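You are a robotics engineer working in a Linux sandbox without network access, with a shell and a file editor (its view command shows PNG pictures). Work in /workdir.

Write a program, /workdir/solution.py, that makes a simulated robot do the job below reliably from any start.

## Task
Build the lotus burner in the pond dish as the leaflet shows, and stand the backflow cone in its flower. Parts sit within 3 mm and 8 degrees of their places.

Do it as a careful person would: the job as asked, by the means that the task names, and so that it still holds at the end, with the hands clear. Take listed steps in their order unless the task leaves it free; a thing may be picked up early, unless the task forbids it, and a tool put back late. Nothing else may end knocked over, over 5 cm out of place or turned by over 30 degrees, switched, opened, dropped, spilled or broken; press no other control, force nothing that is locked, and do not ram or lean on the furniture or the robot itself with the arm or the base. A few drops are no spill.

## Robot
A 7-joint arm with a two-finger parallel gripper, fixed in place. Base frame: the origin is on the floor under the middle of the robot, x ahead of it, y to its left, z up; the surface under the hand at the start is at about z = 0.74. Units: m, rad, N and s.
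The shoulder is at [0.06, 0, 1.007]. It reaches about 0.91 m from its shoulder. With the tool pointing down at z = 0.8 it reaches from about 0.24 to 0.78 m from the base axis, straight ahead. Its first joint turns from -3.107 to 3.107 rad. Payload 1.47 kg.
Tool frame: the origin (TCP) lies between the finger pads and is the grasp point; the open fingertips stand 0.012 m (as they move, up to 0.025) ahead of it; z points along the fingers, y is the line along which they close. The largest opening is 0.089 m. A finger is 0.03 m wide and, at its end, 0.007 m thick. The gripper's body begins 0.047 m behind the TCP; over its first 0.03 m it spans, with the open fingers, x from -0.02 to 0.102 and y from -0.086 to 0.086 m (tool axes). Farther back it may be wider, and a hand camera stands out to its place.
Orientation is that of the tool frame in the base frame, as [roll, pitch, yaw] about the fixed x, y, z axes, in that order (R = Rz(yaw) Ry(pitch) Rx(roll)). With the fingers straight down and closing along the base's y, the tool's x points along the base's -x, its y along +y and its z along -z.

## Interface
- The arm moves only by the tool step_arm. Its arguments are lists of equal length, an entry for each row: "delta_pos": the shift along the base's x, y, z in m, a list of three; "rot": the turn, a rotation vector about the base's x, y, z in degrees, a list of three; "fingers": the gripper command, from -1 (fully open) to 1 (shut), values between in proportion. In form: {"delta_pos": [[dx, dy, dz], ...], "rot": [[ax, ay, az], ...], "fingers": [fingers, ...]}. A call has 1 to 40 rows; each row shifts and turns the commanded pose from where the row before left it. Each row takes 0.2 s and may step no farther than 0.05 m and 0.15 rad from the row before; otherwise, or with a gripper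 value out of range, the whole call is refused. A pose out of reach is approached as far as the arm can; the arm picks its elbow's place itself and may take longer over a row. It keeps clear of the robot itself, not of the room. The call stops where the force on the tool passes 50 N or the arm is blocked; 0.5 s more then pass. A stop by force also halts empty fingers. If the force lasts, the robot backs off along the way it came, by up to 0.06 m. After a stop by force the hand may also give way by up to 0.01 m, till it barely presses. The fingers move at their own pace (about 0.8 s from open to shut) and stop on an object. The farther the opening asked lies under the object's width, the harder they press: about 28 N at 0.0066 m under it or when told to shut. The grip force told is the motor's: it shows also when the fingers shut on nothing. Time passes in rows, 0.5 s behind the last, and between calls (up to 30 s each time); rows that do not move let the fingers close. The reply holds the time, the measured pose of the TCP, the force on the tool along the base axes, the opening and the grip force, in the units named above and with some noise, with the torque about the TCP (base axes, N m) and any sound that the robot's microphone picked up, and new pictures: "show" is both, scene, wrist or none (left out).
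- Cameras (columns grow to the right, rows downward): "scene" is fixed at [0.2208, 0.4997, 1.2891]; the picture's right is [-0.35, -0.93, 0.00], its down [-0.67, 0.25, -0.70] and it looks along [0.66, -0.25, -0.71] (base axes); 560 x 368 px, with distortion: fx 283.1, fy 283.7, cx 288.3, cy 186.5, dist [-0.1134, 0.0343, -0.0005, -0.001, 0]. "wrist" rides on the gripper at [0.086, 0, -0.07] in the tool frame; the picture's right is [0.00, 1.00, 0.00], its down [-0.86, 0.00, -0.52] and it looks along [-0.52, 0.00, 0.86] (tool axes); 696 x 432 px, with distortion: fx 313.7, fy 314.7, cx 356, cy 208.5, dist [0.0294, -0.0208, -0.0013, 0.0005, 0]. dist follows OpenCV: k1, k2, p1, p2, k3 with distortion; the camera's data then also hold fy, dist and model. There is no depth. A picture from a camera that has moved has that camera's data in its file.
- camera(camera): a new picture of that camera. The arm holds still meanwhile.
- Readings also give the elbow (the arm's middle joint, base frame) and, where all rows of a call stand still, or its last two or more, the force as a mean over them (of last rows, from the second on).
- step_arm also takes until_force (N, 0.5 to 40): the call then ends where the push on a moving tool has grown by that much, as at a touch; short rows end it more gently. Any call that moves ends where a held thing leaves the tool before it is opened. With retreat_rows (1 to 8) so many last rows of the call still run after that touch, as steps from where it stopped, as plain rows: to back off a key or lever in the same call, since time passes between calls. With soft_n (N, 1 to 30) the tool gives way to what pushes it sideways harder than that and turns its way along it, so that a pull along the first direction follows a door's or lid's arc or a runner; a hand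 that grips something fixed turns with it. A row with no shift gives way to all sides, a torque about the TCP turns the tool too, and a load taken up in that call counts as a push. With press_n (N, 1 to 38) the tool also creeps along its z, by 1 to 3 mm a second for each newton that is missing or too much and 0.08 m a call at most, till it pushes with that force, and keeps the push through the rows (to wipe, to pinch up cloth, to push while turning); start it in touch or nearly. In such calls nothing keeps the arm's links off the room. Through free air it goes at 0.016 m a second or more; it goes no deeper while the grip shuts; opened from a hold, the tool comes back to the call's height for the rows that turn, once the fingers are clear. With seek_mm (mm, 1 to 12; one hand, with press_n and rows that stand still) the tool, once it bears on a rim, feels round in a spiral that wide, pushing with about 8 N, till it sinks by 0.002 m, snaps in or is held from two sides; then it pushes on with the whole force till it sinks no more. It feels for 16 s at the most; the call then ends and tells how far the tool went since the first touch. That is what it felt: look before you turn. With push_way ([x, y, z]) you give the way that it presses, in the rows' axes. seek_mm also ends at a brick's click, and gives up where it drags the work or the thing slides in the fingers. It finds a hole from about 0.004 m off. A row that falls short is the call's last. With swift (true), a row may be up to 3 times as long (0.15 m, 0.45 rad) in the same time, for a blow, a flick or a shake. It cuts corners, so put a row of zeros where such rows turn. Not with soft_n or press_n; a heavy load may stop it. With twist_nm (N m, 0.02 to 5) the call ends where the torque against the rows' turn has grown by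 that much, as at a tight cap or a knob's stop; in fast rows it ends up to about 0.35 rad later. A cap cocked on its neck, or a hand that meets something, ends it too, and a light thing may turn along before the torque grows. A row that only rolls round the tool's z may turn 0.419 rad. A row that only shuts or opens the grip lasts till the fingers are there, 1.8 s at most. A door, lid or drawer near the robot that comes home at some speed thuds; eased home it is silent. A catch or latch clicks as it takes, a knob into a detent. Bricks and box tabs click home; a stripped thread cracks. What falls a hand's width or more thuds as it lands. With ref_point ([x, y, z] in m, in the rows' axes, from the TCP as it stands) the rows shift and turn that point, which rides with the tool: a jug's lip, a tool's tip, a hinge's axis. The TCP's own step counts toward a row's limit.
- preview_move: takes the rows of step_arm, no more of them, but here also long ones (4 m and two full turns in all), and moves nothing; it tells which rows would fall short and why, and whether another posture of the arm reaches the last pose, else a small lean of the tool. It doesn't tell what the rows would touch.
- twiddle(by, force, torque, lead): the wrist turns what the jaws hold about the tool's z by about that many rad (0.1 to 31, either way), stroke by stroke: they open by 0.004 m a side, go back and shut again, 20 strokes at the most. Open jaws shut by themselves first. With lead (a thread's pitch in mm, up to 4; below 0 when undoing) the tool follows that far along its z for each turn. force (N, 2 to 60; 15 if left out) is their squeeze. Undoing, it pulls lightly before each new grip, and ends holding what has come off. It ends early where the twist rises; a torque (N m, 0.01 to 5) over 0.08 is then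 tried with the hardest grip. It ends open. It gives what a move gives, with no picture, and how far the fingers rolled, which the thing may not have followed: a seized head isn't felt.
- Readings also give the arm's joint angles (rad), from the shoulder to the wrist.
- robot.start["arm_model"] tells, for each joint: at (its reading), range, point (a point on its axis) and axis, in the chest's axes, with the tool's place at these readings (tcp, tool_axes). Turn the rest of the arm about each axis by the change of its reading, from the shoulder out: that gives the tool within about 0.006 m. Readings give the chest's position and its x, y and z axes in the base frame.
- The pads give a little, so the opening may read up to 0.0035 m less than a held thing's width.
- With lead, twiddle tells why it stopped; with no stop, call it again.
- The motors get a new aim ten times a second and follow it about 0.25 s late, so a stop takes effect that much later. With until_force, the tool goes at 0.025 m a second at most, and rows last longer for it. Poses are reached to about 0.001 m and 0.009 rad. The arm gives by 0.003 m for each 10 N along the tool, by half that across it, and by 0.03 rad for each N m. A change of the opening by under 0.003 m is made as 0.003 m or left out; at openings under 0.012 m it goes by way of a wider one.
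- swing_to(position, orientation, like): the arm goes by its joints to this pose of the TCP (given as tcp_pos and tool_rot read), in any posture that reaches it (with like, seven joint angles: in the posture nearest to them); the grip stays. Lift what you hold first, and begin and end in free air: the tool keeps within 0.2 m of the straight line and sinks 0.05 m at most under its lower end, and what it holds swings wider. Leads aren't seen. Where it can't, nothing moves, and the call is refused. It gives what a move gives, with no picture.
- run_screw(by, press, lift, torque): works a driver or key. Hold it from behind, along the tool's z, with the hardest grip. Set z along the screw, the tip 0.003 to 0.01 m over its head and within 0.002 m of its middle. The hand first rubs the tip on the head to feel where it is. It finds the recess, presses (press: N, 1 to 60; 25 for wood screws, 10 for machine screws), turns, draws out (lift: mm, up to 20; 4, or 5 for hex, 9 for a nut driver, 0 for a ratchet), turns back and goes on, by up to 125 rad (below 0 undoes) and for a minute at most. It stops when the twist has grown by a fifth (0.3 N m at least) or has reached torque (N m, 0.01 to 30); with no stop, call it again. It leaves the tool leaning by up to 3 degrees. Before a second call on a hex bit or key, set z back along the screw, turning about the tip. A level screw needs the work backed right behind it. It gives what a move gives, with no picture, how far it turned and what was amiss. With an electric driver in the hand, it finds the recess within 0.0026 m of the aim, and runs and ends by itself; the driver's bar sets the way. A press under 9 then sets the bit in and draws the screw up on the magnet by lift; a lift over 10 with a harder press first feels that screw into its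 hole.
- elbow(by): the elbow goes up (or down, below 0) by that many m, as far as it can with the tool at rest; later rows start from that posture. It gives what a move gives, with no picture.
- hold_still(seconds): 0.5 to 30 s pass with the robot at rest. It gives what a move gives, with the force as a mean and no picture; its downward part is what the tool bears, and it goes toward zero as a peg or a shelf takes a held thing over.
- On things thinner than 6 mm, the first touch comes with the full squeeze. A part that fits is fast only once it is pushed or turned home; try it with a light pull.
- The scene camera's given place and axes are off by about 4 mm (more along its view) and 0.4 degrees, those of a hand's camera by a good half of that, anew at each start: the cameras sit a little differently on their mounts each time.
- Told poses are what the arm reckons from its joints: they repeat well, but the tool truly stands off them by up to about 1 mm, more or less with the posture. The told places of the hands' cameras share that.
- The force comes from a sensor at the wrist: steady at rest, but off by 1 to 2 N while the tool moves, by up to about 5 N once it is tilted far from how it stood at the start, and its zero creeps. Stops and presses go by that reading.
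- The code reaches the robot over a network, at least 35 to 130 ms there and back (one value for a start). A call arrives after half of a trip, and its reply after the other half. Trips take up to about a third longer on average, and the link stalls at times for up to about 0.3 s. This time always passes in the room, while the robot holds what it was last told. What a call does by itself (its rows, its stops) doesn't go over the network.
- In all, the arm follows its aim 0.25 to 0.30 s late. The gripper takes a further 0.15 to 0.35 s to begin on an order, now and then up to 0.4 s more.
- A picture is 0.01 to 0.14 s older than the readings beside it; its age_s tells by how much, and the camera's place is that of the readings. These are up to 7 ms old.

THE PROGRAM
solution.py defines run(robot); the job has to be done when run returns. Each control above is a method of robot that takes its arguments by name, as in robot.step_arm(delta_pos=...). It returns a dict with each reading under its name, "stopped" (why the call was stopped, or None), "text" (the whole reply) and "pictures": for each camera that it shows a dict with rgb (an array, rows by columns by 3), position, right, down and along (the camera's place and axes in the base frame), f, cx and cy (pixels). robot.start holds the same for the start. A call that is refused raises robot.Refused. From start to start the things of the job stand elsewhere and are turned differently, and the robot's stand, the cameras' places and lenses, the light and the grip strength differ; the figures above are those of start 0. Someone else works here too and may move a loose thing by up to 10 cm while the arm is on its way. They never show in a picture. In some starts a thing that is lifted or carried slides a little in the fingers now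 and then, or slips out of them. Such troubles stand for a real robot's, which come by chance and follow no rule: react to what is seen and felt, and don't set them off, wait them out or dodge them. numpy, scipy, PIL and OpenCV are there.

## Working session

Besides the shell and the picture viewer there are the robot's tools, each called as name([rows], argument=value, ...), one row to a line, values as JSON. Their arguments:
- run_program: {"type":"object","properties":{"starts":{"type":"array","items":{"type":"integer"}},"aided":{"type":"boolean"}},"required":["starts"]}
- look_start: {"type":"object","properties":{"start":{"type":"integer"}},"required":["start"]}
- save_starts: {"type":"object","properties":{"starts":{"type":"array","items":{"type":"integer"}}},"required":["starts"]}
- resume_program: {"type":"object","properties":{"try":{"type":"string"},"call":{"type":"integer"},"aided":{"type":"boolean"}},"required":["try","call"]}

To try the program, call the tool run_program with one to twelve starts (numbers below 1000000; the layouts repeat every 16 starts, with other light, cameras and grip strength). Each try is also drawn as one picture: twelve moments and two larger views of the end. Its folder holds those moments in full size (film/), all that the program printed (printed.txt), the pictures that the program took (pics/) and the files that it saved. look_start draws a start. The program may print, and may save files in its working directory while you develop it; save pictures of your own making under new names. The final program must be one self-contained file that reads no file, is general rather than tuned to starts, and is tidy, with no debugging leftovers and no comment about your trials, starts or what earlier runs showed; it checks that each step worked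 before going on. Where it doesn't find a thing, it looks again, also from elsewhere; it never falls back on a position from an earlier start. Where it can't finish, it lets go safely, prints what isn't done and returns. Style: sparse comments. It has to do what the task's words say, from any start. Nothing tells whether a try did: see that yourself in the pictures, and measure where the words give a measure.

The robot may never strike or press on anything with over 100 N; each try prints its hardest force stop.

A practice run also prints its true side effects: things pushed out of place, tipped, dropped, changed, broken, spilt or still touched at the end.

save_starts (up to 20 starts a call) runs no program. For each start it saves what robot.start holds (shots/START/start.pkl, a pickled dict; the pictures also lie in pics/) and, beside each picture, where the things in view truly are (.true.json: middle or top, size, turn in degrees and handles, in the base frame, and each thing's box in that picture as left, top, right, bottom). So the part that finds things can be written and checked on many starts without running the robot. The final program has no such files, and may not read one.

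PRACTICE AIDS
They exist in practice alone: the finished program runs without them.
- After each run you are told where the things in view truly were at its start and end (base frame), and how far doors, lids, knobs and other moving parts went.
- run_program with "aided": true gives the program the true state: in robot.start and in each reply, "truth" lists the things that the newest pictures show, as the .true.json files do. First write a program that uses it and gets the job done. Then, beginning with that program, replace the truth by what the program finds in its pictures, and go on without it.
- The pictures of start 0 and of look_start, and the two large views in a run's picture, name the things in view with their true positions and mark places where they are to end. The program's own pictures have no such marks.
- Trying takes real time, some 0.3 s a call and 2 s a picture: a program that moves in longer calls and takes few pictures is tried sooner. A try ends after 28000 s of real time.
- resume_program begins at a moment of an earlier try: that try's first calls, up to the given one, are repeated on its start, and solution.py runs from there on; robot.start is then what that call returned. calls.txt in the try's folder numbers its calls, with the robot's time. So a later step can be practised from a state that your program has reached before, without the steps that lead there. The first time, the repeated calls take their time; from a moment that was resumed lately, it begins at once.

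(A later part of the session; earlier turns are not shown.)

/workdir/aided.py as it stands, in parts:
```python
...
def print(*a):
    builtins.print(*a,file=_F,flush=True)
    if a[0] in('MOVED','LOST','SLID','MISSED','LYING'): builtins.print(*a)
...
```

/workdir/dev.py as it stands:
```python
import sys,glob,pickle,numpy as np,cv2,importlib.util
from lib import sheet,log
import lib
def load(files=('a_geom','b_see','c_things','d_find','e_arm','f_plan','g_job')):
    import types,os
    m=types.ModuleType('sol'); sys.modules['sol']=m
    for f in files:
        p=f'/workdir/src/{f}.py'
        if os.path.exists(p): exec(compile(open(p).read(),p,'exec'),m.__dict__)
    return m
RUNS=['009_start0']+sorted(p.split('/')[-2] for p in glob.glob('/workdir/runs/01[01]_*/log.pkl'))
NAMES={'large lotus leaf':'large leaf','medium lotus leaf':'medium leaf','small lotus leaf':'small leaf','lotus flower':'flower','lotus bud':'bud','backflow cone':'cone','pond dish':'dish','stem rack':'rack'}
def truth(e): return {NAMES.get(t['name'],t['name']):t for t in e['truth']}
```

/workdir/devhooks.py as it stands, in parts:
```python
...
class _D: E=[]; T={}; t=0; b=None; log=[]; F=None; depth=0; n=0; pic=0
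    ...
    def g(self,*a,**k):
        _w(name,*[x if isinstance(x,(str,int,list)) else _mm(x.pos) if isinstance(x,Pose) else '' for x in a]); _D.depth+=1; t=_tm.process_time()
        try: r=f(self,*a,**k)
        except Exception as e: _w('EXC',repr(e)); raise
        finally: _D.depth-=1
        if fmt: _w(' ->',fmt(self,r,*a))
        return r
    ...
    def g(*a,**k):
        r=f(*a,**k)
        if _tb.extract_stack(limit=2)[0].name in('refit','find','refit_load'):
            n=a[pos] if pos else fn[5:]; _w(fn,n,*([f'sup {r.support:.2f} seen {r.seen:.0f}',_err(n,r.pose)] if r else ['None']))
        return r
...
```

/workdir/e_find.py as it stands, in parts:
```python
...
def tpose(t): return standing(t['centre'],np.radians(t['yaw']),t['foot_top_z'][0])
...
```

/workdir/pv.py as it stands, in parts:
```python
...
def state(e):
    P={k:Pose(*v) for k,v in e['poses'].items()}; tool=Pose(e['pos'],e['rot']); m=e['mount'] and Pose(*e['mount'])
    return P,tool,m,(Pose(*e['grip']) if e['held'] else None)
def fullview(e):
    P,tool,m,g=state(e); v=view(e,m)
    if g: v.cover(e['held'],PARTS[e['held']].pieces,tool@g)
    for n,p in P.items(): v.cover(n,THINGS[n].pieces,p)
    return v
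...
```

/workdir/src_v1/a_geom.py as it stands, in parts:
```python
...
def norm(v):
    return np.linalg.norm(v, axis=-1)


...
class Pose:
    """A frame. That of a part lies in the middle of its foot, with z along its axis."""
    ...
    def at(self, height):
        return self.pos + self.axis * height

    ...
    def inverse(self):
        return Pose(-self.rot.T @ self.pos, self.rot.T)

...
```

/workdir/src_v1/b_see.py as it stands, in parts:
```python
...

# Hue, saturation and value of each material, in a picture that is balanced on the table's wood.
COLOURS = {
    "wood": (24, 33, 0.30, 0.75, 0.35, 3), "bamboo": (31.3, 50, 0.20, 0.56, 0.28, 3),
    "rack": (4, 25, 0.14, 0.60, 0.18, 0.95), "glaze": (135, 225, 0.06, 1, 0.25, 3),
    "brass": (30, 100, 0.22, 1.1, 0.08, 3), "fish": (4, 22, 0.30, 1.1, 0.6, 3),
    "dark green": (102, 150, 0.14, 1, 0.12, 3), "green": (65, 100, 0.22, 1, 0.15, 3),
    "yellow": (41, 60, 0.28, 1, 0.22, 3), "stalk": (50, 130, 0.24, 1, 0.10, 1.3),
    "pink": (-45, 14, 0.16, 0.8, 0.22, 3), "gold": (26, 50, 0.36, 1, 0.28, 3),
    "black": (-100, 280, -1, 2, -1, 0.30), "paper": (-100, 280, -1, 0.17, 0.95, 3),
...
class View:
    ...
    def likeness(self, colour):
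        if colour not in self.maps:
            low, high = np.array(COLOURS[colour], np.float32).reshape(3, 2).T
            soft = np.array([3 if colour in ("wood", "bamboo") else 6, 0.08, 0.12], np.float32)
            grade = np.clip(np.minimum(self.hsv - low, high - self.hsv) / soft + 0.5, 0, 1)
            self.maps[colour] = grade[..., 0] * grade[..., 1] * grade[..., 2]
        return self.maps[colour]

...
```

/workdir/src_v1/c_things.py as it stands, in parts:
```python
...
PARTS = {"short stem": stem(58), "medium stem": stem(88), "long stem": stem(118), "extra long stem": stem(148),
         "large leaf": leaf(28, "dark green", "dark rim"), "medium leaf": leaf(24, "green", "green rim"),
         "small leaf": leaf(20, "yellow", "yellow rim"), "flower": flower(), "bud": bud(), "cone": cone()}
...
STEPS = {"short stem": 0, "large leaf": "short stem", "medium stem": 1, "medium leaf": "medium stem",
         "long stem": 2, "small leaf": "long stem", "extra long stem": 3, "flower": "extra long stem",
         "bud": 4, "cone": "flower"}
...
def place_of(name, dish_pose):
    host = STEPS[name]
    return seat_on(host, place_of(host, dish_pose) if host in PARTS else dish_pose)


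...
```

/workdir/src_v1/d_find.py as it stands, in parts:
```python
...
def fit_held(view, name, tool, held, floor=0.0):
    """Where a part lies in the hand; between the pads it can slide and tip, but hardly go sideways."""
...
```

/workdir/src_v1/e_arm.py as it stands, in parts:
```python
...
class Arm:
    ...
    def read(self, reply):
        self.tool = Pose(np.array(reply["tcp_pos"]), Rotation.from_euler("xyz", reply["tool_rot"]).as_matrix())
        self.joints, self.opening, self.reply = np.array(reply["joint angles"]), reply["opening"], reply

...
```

View /workdir/tmp/a.png

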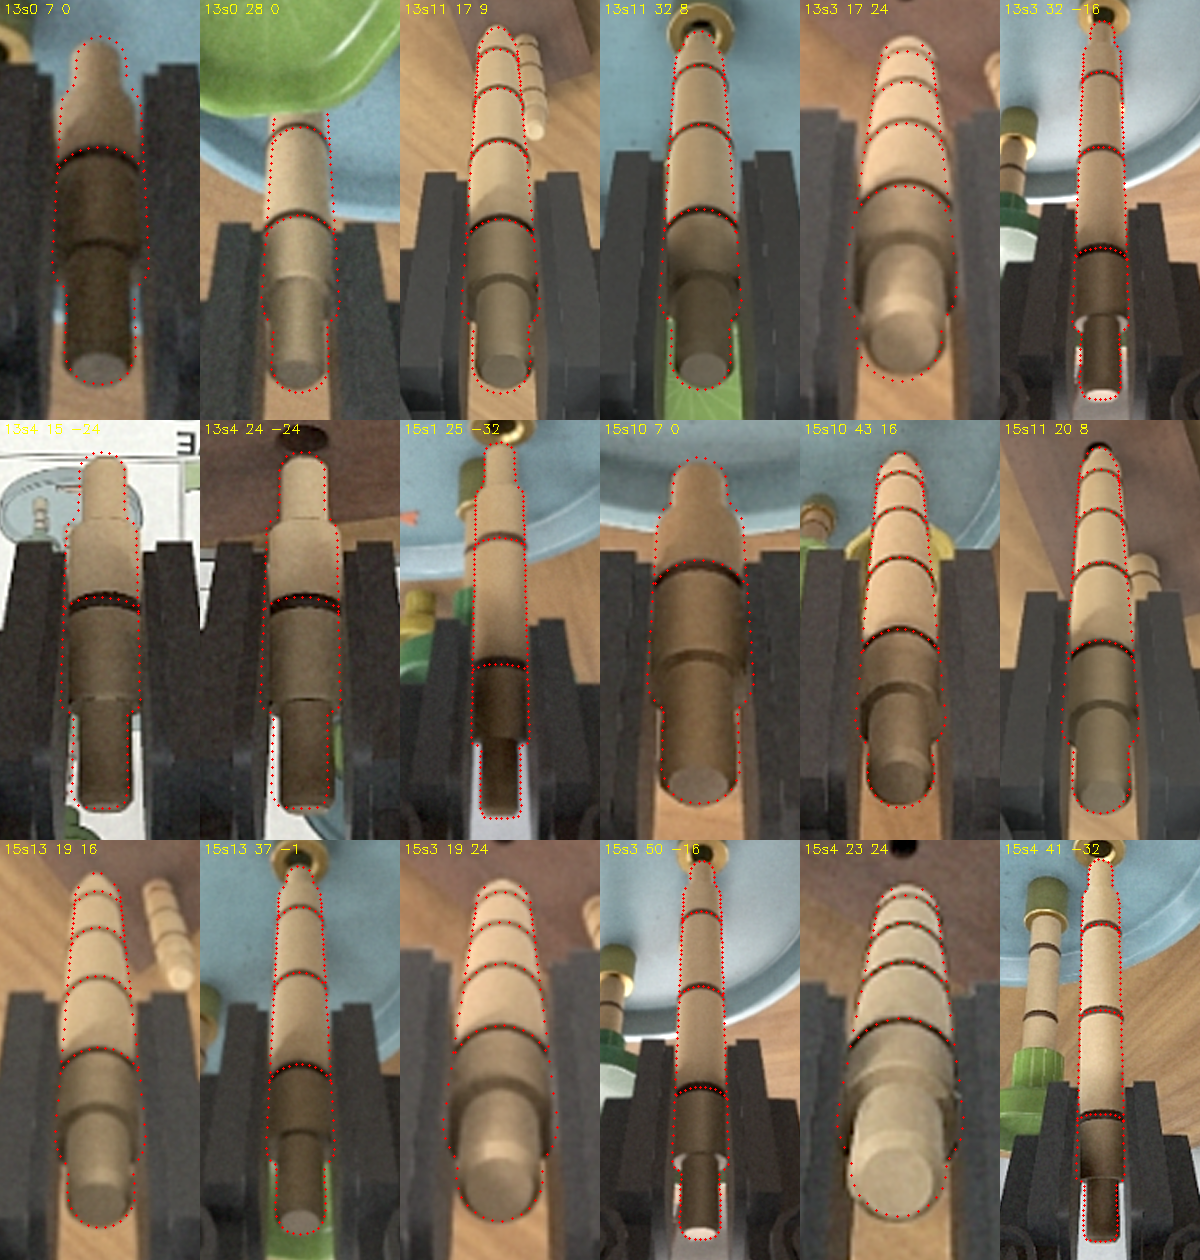

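```bash
cd /workdir && export OMP_NUM_THREADS=1 OPENBLAS_NUM_THREADS=1; python3 - <<'E'
import re
p='src/b_see.py'; s=open(p).read()
s=s.replace('''"wood": (24, 33, 0.30, 0.75, 0.35, 3), "bamboo": (31.3, 50, 0.20, 0.56, 0.28, 3),''','''"wood": (24, 33, 0.30, 0.75, 0.35, 3), "bamboo": (31.3, 50, 0.20, 0.56, 0.28, 3, 26, 45, 0.30, 0.8, 0.02, 0.55),''')
s=s.replace('''np.array(COLOURS[colour], np.float32).reshape(3, 2).T
            soft = np.array([3 if colour in ("wood", "bamboo") else 6, 0.08, 0.12], np.float32)
            grade = np.clip(np.minimum(self.hsv - low, high - self.hsv) / soft + 0.5, 0, 1)
            self.maps[colour] = grade[..., 0] * grade[..., 1] * grade[..., 2]''','''np.moveaxis(np.array(COLOURS[colour], np.float32).reshape(-1, 1, 1, 3, 2), -1, 0)
            soft = np.array([3 if colour in ("wood", "bamboo") else 6, 0.08, 0.12], np.float32)
            grade = np.clip(np.minimum(self.hsv - low, high - self.hsv) / soft + 0.5, 0, 1)
            self.maps[colour] = (grade[..., 0] * grade[..., 1] * grade[..., 2]).max(0)''')
s=s.replace('"pink": (-45, 14, 0.16, 0.8, 0.22, 3)','"pink": (-45, 14, 0.16, 0.8, 0.22, 3, -35, 5, 0.28, 0.8, 0.05, 0.4)')
s=s.replace("# Hue, saturation and value of each material, in a picture that is balanced on the table's wood.","# Ranges of hue, saturation and value in a picture balanced on the table's wood; some have a second set, for shade.")
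open(p,'w').write(s)
E
python3 e_held.py stem,bud,flower
```

```text
stem   null n88 mean [-0.1  -0.   -0.09] sd [0.53 0.38 0.59] horiz p50/90/max [0.4 0.9 2.5] tilt [0.1 0.5 2.6] sup min/med [0.31 0.54]
stem   pert n176 mean [-0.09 -0.03 -0.25] sd [0.67 0.45 0.95] horiz p50/90/max [0.6 1.2 2.6] tilt [0.5 1.7 4. ] sup min/med [0.34 0.54]
   worst [('015_start1', 8, np.float64(2.6)), ('013_start4', 19, np.float64(2.0)), ('015_start4', 52, np.float64(1.8)), ('013_start0', 7, np.float64(1.6))]
bud    null n24 mean [ 0.14 -0.04  0.01] sd [0.28 0.75 0.19] horiz p50/90/max [0.4 1.3 2.1] tilt [0.4 0.8 2.1] sup min/med [0.47 0.54]
bud    pert n48 mean [ 0.3  -0.09 -0.14] sd [0.7  0.82 0.42] horiz p50/90/max [0.6 1.8 2.8] tilt [1.  2.4 4.5] sup min/med [0.48 0.54]
   worst [('015_start3', 85, np.float64(2.8)), ('015_start10', 56, np.float64(2.5)), ('015_start3', 86, np.float64(2.4)), ('013_start11', 52, np.float64(1.7))]
flower null n15 mean [0.06 0.13 0.09] sd [0.15 0.77 0.22] horiz p50/90/max [0.3 0.5 2.9] tilt [0.2 0.4 4.6] sup min/med [0.43 0.48]
flower pert n30 mean [0.22 0.16 0.21] sd [0.38 0.82 0.38] horiz p50/90/max [0.5 1.1 2.9] tilt [0.8 2.  4.6] sup min/med [0.42 0.47]
   worst [('015_start10', 50, np.float64(2.9)), ('013_start11', 46, np.float64(1.1)), ('015_start4', 58, np.float64(1.1)), ('013_start3', 47, np.float64(1.0))]
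```

```bash
cd /workdir && export OMP_NUM_THREADS=1 OPENBLAS_NUM_THREADS=1; cat > e_seq.py <<'E'
from pv import *
L=log(sys.argv[1]); a,b=int(sys.argv[2]),int(sys.argv[3]); g=Pose(*L[a]['grip']); g0=g
for i in range(a,b+1):
    e=L[i]; P,tool,m,_=state(e); v=fullview(e); n=e['held']; T=truth(e)
    f=fit_held(v,n,tool,g); g=tool.inverse()@f.pose
    off=P['dish'].at(.017)-T['dish']['centre'] if 'dish' in T else 0
    print(i,f'sup {f.support:.2f} tilt {np.degrees(f.pose.tilt):.1f}/{T[n]["tilt"]}',np.round((f.pose.at(PARTS[n].height/2)-T[n]['centre']-off)*1000,1),'foot moved',np.round((g.pos-g0.pos)*1000,1))
E
python3 e_seq.py 015_start3 24 36; python3 e_seq.py 015_start1 6 10
```

```text
24 sup 0.34 tilt 0.6/0 [ 0.8 -0.6 -0. ] foot moved [-0.6 -0.4  0.5]
25 sup 0.34 tilt 0.1/1 [ 0.4 -1.8  0.4] foot moved [-0.8 -0.2  0.4]
26 sup 0.39 tilt 5.2/6 [-0.6 -1.7  0.2] foot moved [ 2.3  0.5 -1.5]
27 sup 0.31 tilt 4.0/5 [ 0.2 -1.4  0.5] foot moved [ 2.9  0.9 -2. ]
28 sup 0.38 tilt 6.9/7 [ 0.6 -1.1 -0.1] foot moved [ 5.   2.  -3.7]
29 sup 0.39 tilt 5.9/6 [ 1.  -1.6  0.2] foot moved [ 5.1  1.7 -3.9]
30 sup 0.36 tilt 5.8/5 [ 0.7 -1.   0.8] foot moved [ 5.1  1.5 -4.3]
31 sup 0.37 tilt 5.7/5 [ 0.4 -1.4  0.4] foot moved [ 5.4  1.8 -4.3]
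32 sup 0.35 tilt 6.3/6 [ 0.5 -1.3  0.4] foot moved [ 5.6  1.4 -4.4]
33 sup 0.38 tilt 6.2/6 [-0.2 -1.   0.3] foot moved [ 5.7  1.9 -4.7]
34 sup 0.40 tilt 5.6/5 [ 0.9 -0.4  0.6] foot moved [ 5.8  1.6 -4.8]
35 sup 0.34 tilt 5.3/5 [-0.3 -1.6  0.5] foot moved [ 6.   1.7 -4.8]
36 sup 0.36 tilt 5.6/5 [ 0.7 -0.4  0. ] foot moved [ 5.9  1.2 -5.4]Traceback (most recent call last):
  File "/workdir/e_seq.py", line 2, in <module>
    L=log(sys.argv[1]); a,b=int(sys.argv[2]),int(sys.argv[3]); g=Pose(*L[a]['grip']); g0=g
                                                                 ~~~~^^^^^^^^^^^^^^^
TypeError: sol.Pose() argument after * must be an iterable, not NoneType
```

```bash
cd /workdir && export OMP_NUM_THREADS=1 OPENBLAS_NUM_THREADS=1; python3 e_seq.py 015_start1 7 10;  awk '$1>=228 && $1<=256' runs/015_start1/trace.txt | cut -c1-150 | grep -v swing; python3 pv.py 015_start1 8 9 62 64 crop=353,240,130
```

```text
7 sup 0.45 tilt 2.4/3 [-1.6 -2.5 -1.6] foot moved [-2.  -0.3  2.6]
8 sup 0.54 tilt 0.9/1 [-1.9 -0.9 -1.2] foot moved [-1.7 -0.2  2.7]
9 sup 0.50 tilt 0.5/2 [-1.1 -1.6 -1.2] foot moved [-1.8 -0.4  2.7]
 230  414.4    PIC 60
 230  414.4    fit_held bud sup 0.54 seen 153 err[1.2 1.4 -0.1] tilt 0.5/1
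 230  414.4    fit_flat dish sup 0.65 seen 49 err[1.3 1.8 -0.2] tilt 0.0/0
 231  415.7    insert 4
 233  424.4     PIC 61
 233  424.4     fit_held bud sup 0.45 seen 153 err[1.2 1.5 0.3] tilt 0.2/0
 233  424.4     fit_flat dish sup 0.66 seen 214 err[0.8 1.2 -0.2] tilt 0.0/0
 235  428.8     text ['stopped in row 13: the force on the tool changed b'] [531.8 150.1 838.9] open 0.0208 F [1.0, -0.5, 1.0]
 235  428.8     sits_on 4
 236  429.7      PIC 62
 236  429.7      fit_held bud sup 0.46 seen 124 err[2.6 4.8 0.2] tilt 10.2/0 BAD
 236  429.7      -> False
 238  432.3     PIC 63
 238  432.3     fit_held bud sup 0.47 seen 151 err[1.5 1.3 -0.0] tilt 2.2/0
 238  432.3     fit_flat dish sup 0.63 seen 211 err[0.5 -0.0 -0.1] tilt 0.0/0
 241  437.8     text ['stopped in row 13: the force on the tool changed b'] [530.3 147.9 838.6] open 0.0208 F [1.4, -0.5, 1.1]
 241  437.8     sits_on 4
 242  438.7      PIC 64
 242  438.7      fit_held bud sup 0.45 seen 130 err[0.3 -0.7 -0.2] tilt 7.9/2
 242  438.7      -> False
 244  441.3     PIC 65
 244  441.3     fit_held bud sup 0.46 seen 151 err[1.2 2.1 0.1] tilt 0.4/2
 244  441.3     fit_flat dish sup 0.65 seen 212 err[-0.1 -0.2 -0.1] tilt 0.0/0
 246  444.4     text ['stopped in row 6: the force on the tool changed by'] [531.7 147.2 850.9] open 0.0208 F [0.8, -0.8, 0.4]
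 248  446.5     PIC 66
 248  446.5     fit_held bud sup 0.45 seen 152 err[1.3 1.6 -0.2] tilt 0.1/2
 248  446.5     fit_flat dish sup 0.63 seen 215 err[0.3 -0.5 -0.1] tilt 0.0/0
 251  452.0     text ['stopped in row 13: the force on the tool changed b'] [530.5 148.5 838.5] open 0.0208 F [2.0, -0.6, 0.9]
 251  452.0     sits_on 4
 252  452.8      PIC 67
 252  452.8      fit_held bud sup 0.46 seen 131 err[-0.3 -1.5 0.1] tilt 9.4/1
 252  452.8      -> False
 254  455.5     PIC 68
 254  455.5     fit_held bud sup 0.47 seen 153 err[1.4 1.9 0.2] tilt 1.9/1
 254  455.5     fit_flat dish sup 0.64 seen 213 err[0.1 -0.1 -0.1] tilt 0.0/0
 256  460.0     text ['stopped in row 13: the force on the tool changed b'] [529.2 146.5 838.1] open 0.0208 F [2.6, -0.8, 1.2]
 256  460.0     sits_on 4Traceback (most recent call last):
  File "/workdir/e_seq.py", line 5, in <module>
    f=fit_held(v,n,tool,g); g=tool.inverse()@f.pose
  File "/workdir/src/d_find.py", line 146, in fit_held
    part, (x, y, z) = PARTS[name], tool.rot.T
                      ~~~~~^^^^^^
KeyError: None
```

View /workdir/tmp/a.png

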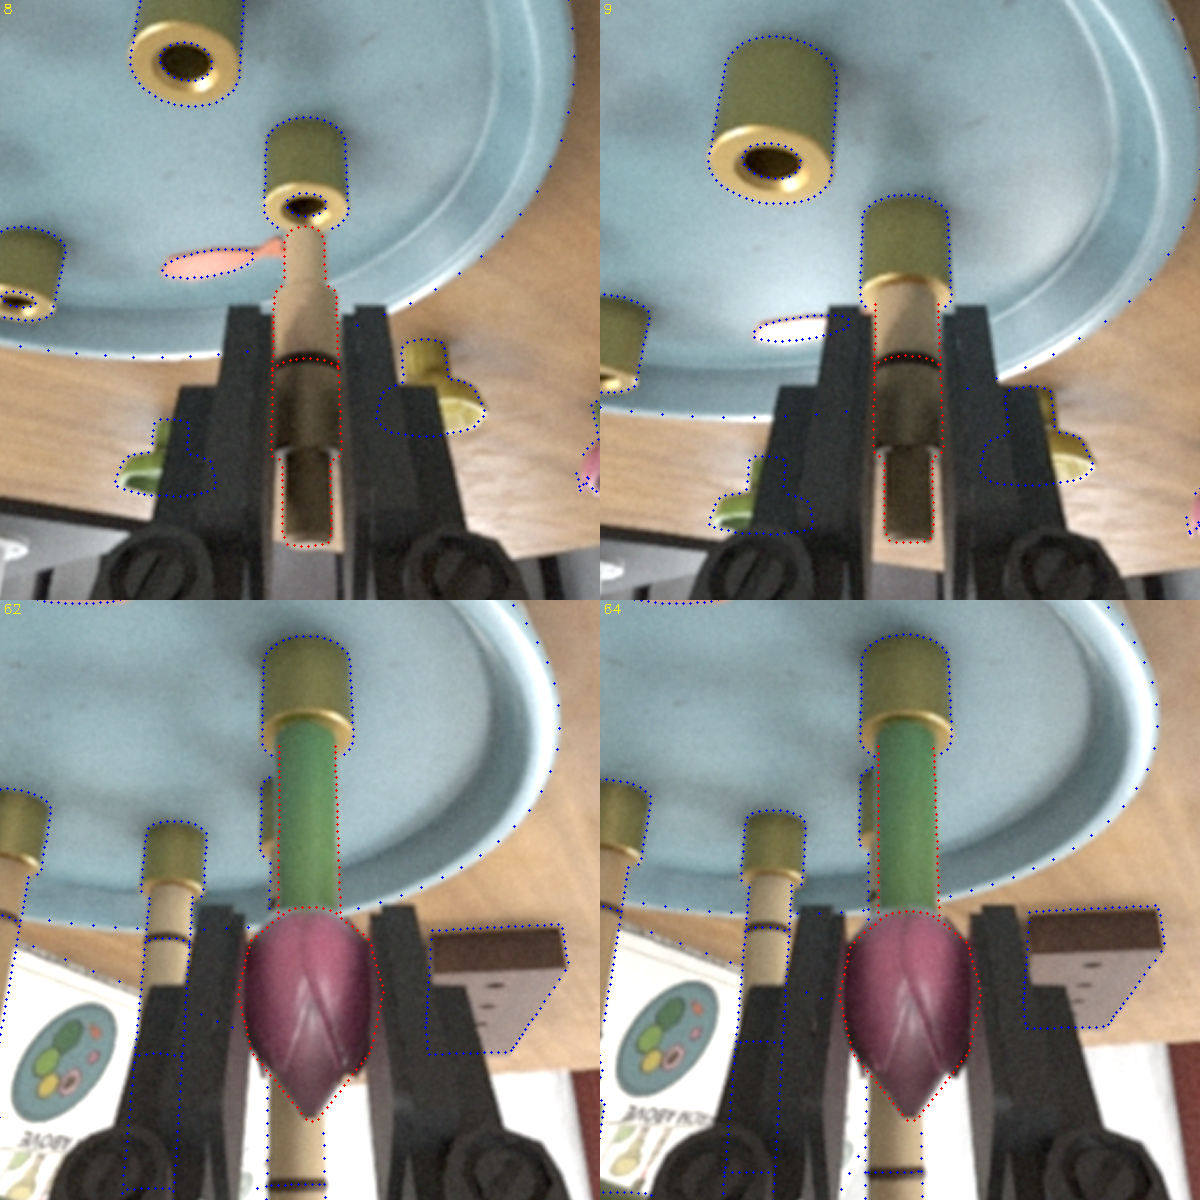

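```bash
cd /workdir && ls runs/015_start4 runs/015_start4/film | head -40; ls runs | grep -v _start | head; for f in runs/015_start4/*.txt runs/015_start4/*.json; do echo "== $f"; head -c 600 $f; done 2>/dev/null | cut -c1-300
```

```text
runs/015_start4:
calls.txt
film
film.png
log.pkl
pics
printed.txt
solution.py
trace.txt

runs/015_start4/film:
00_0s.png
01_23s.png
02_53s.png
03_79s.png
04_105s.png
05_136s.png
06_160s.png
07_203s.png
08_259s.png
09_322s.png
10_399s.png
11_480s.png
== runs/015_start4/calls.txt
1 2.2 s step_arm
2 3.9 s swing_to
3 5.7 s swing_to
4 7.4 s swing_to
5 9.2 s swing_to
6 10.0 s step_arm
7 12.3 s swing_to
8 14.0 s step_arm
9 16.4 s swing_to
10 18.0 s step_arm
11 23.4 s swing_to
12 24.2 s step_arm
13 28.1 s swing_to
14 29.7 s step_arm
15 33.4 s swing_to
16 34.2 s step_arm
17 38.4 s swing_to
18 39.2 s step_arm
19 42.8 s swing_to
20 44.7 s swing_to
21 46.6 s swing_to
22 47.4 s step_arm
23 48.9 s swing_to
24 49.7 s step_arm
25 53.3 s step_arm
26 54.6 s swing_to
27 55.5 s step_arm
28 63.2 s step_arm
29 64.2 s step_arm
30 65.0 s step_arm
31 66.5 s step_arm
32 68.2 s step_arm
33 71.== runs/015_start4/printed.txt
The lotus burner is built and the cone stands in its flower.
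== runs/015_start4/trace.txt
   5    7.4  swing [450.0 -52.6 1080.0] True 1.1 dq 0.0
   5    7.4  search ['leaflet', 'dish', 'rack', 'large leaf', 'medium leaf', 'small leaf', 'flower', 'bud', 'cone']
   6    9.2   swing [520.0 380.0 1060.0] True 1.1 dq 0.15
   7   10.0   PIC 0
   8   12.3   swing [550.0 50.0 1060.0] True 1.1 dq 0.01
   9   14.0   PIC 1
  10   16.4   swing [520.0 -250.0 1060.0] True 1.1 dq 0.01
  11   18.0   PIC 2
  11   18.0   find_leaflet leaflet sup 0.15 seen 36 
  11   18.0   find_dish dish sup 0.82 seen 513 err[1.4 2.5 0.0] tilt 0.0/0 BAD
  11   18.0   find_rack rack sup 0.41 seen 163 
  11   18.0   == runs/015_start4/*.json
```

```bash
cd /workdir && export OMP_NUM_THREADS=1 OPENBLAS_NUM_THREADS=1; cat > score.py <<'E'
"""score.py NNN : last known true offsets (mm/deg) of each part from its place"""
from e_find import *
for d in sorted(sum([glob.glob(f'runs/{b}_start*') for b in sys.argv[1].split(',')],[]),key=lambda d:int(d.split('start')[1])):
    L=pickle.load(open(d+'/log.pkl','rb')); T={}
    for e in L: T.update(truth(e))
    D=tpose(T['dish']); o=[]
    for n in STEPS:
        t=T[n]; off=norm(np.array(t['centre'])-place_of(n,D).at(t['size'][2]/2 if t['tilt']<2 else PARTS[n].height/2))*1000
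        o.append(f"{off:.1f}/{t['tilt']}"+'!'*int(off>2.4 or t['tilt']>4))
    print(d[5:].ljust(14),' '.join(o))
E
python3 score.py 015,013; grep -h "find_leaflet" runs/015_*/trace.txt | cut -c1-70
```

```text
013_start0     0.6/0 0.8/0 0.8/0 0.9/1 0.4/1 0.6/0 0.7/0 0.7/0 0.6/0 1.6/0
015_start1     0.6/0 0.7/1 0.4/0 1.2/0 0.8/0 0.9/1 0.1/1 1.0/1 0.8/0 2.0/1
015_start3     1.2/0 1.3/0 0.8/0 0.6/1 0.6/1 1.7/1 0.0/0 0.0/1 0.6/0 1.0/1
013_start3     0.3/0 0.6/0 0.4/0 0.6/0 0.4/1 1.3/1 0.0/0 0.0/0 247.0/0! 389.4/0!
015_start4     0.6/0 0.8/0 0.5/0 0.7/0 0.5/1 0.7/1 0.4/0 0.4/0 0.6/0 0.9/0
013_start4     339.3/1! 244.7/0! 457.5/0! 270.0/0! 236.7/0! 429.5/0! 341.0/0! 315.8/0! 449.3/0! 386.7/0!
015_start10    0.6/0 0.8/0 0.2/0 0.6/0 0.2/0 0.5/0 0.5/0 1.1/0 0.7/0 1.1/0
015_start11    0.9/0 0.7/0 0.5/0 233.8/57! 326.5/0! 408.6/0! 304.2/0! 234.5/0! 175.4/0! 350.0/0!
013_start11    0.9/0 1.0/0 0.5/1 1.7/1 0.5/0 0.7/1 4.2/3! 7.7/3! 27.6/117! 350.0/0!
015_start13    0.8/0 1.0/0 0.5/0 0.7/1 0.9/0 1.2/0 1.3/0 1.3/1 0.6/0 2.3/1
  11   17.6   find_leaflet leaflet sup 0.88 seen 54 
  11   16.5   find_leaflet leaflet sup 0.91 seen 49 
  11   13.5   find_leaflet leaflet sup 0.87 seen 51 
  11   19.2   find_leaflet leaflet sup 0.83 seen 47 
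  11   16.9   find_leaflet leaflet sup 0.83 seen 53 
  11   18.0   find_leaflet leaflet sup 0.15 seen 36 
  13   24.2   find_leaflet leaflet sup 0.15 seen 36 
  15   29.7   find_leaflet leaflet sup 0.15 seen 36 
  17   34.2   find_leaflet leaflet sup 0.11 seen 36 
  19   39.2   find_leaflet leaflet sup 0.72 seen 119 
```

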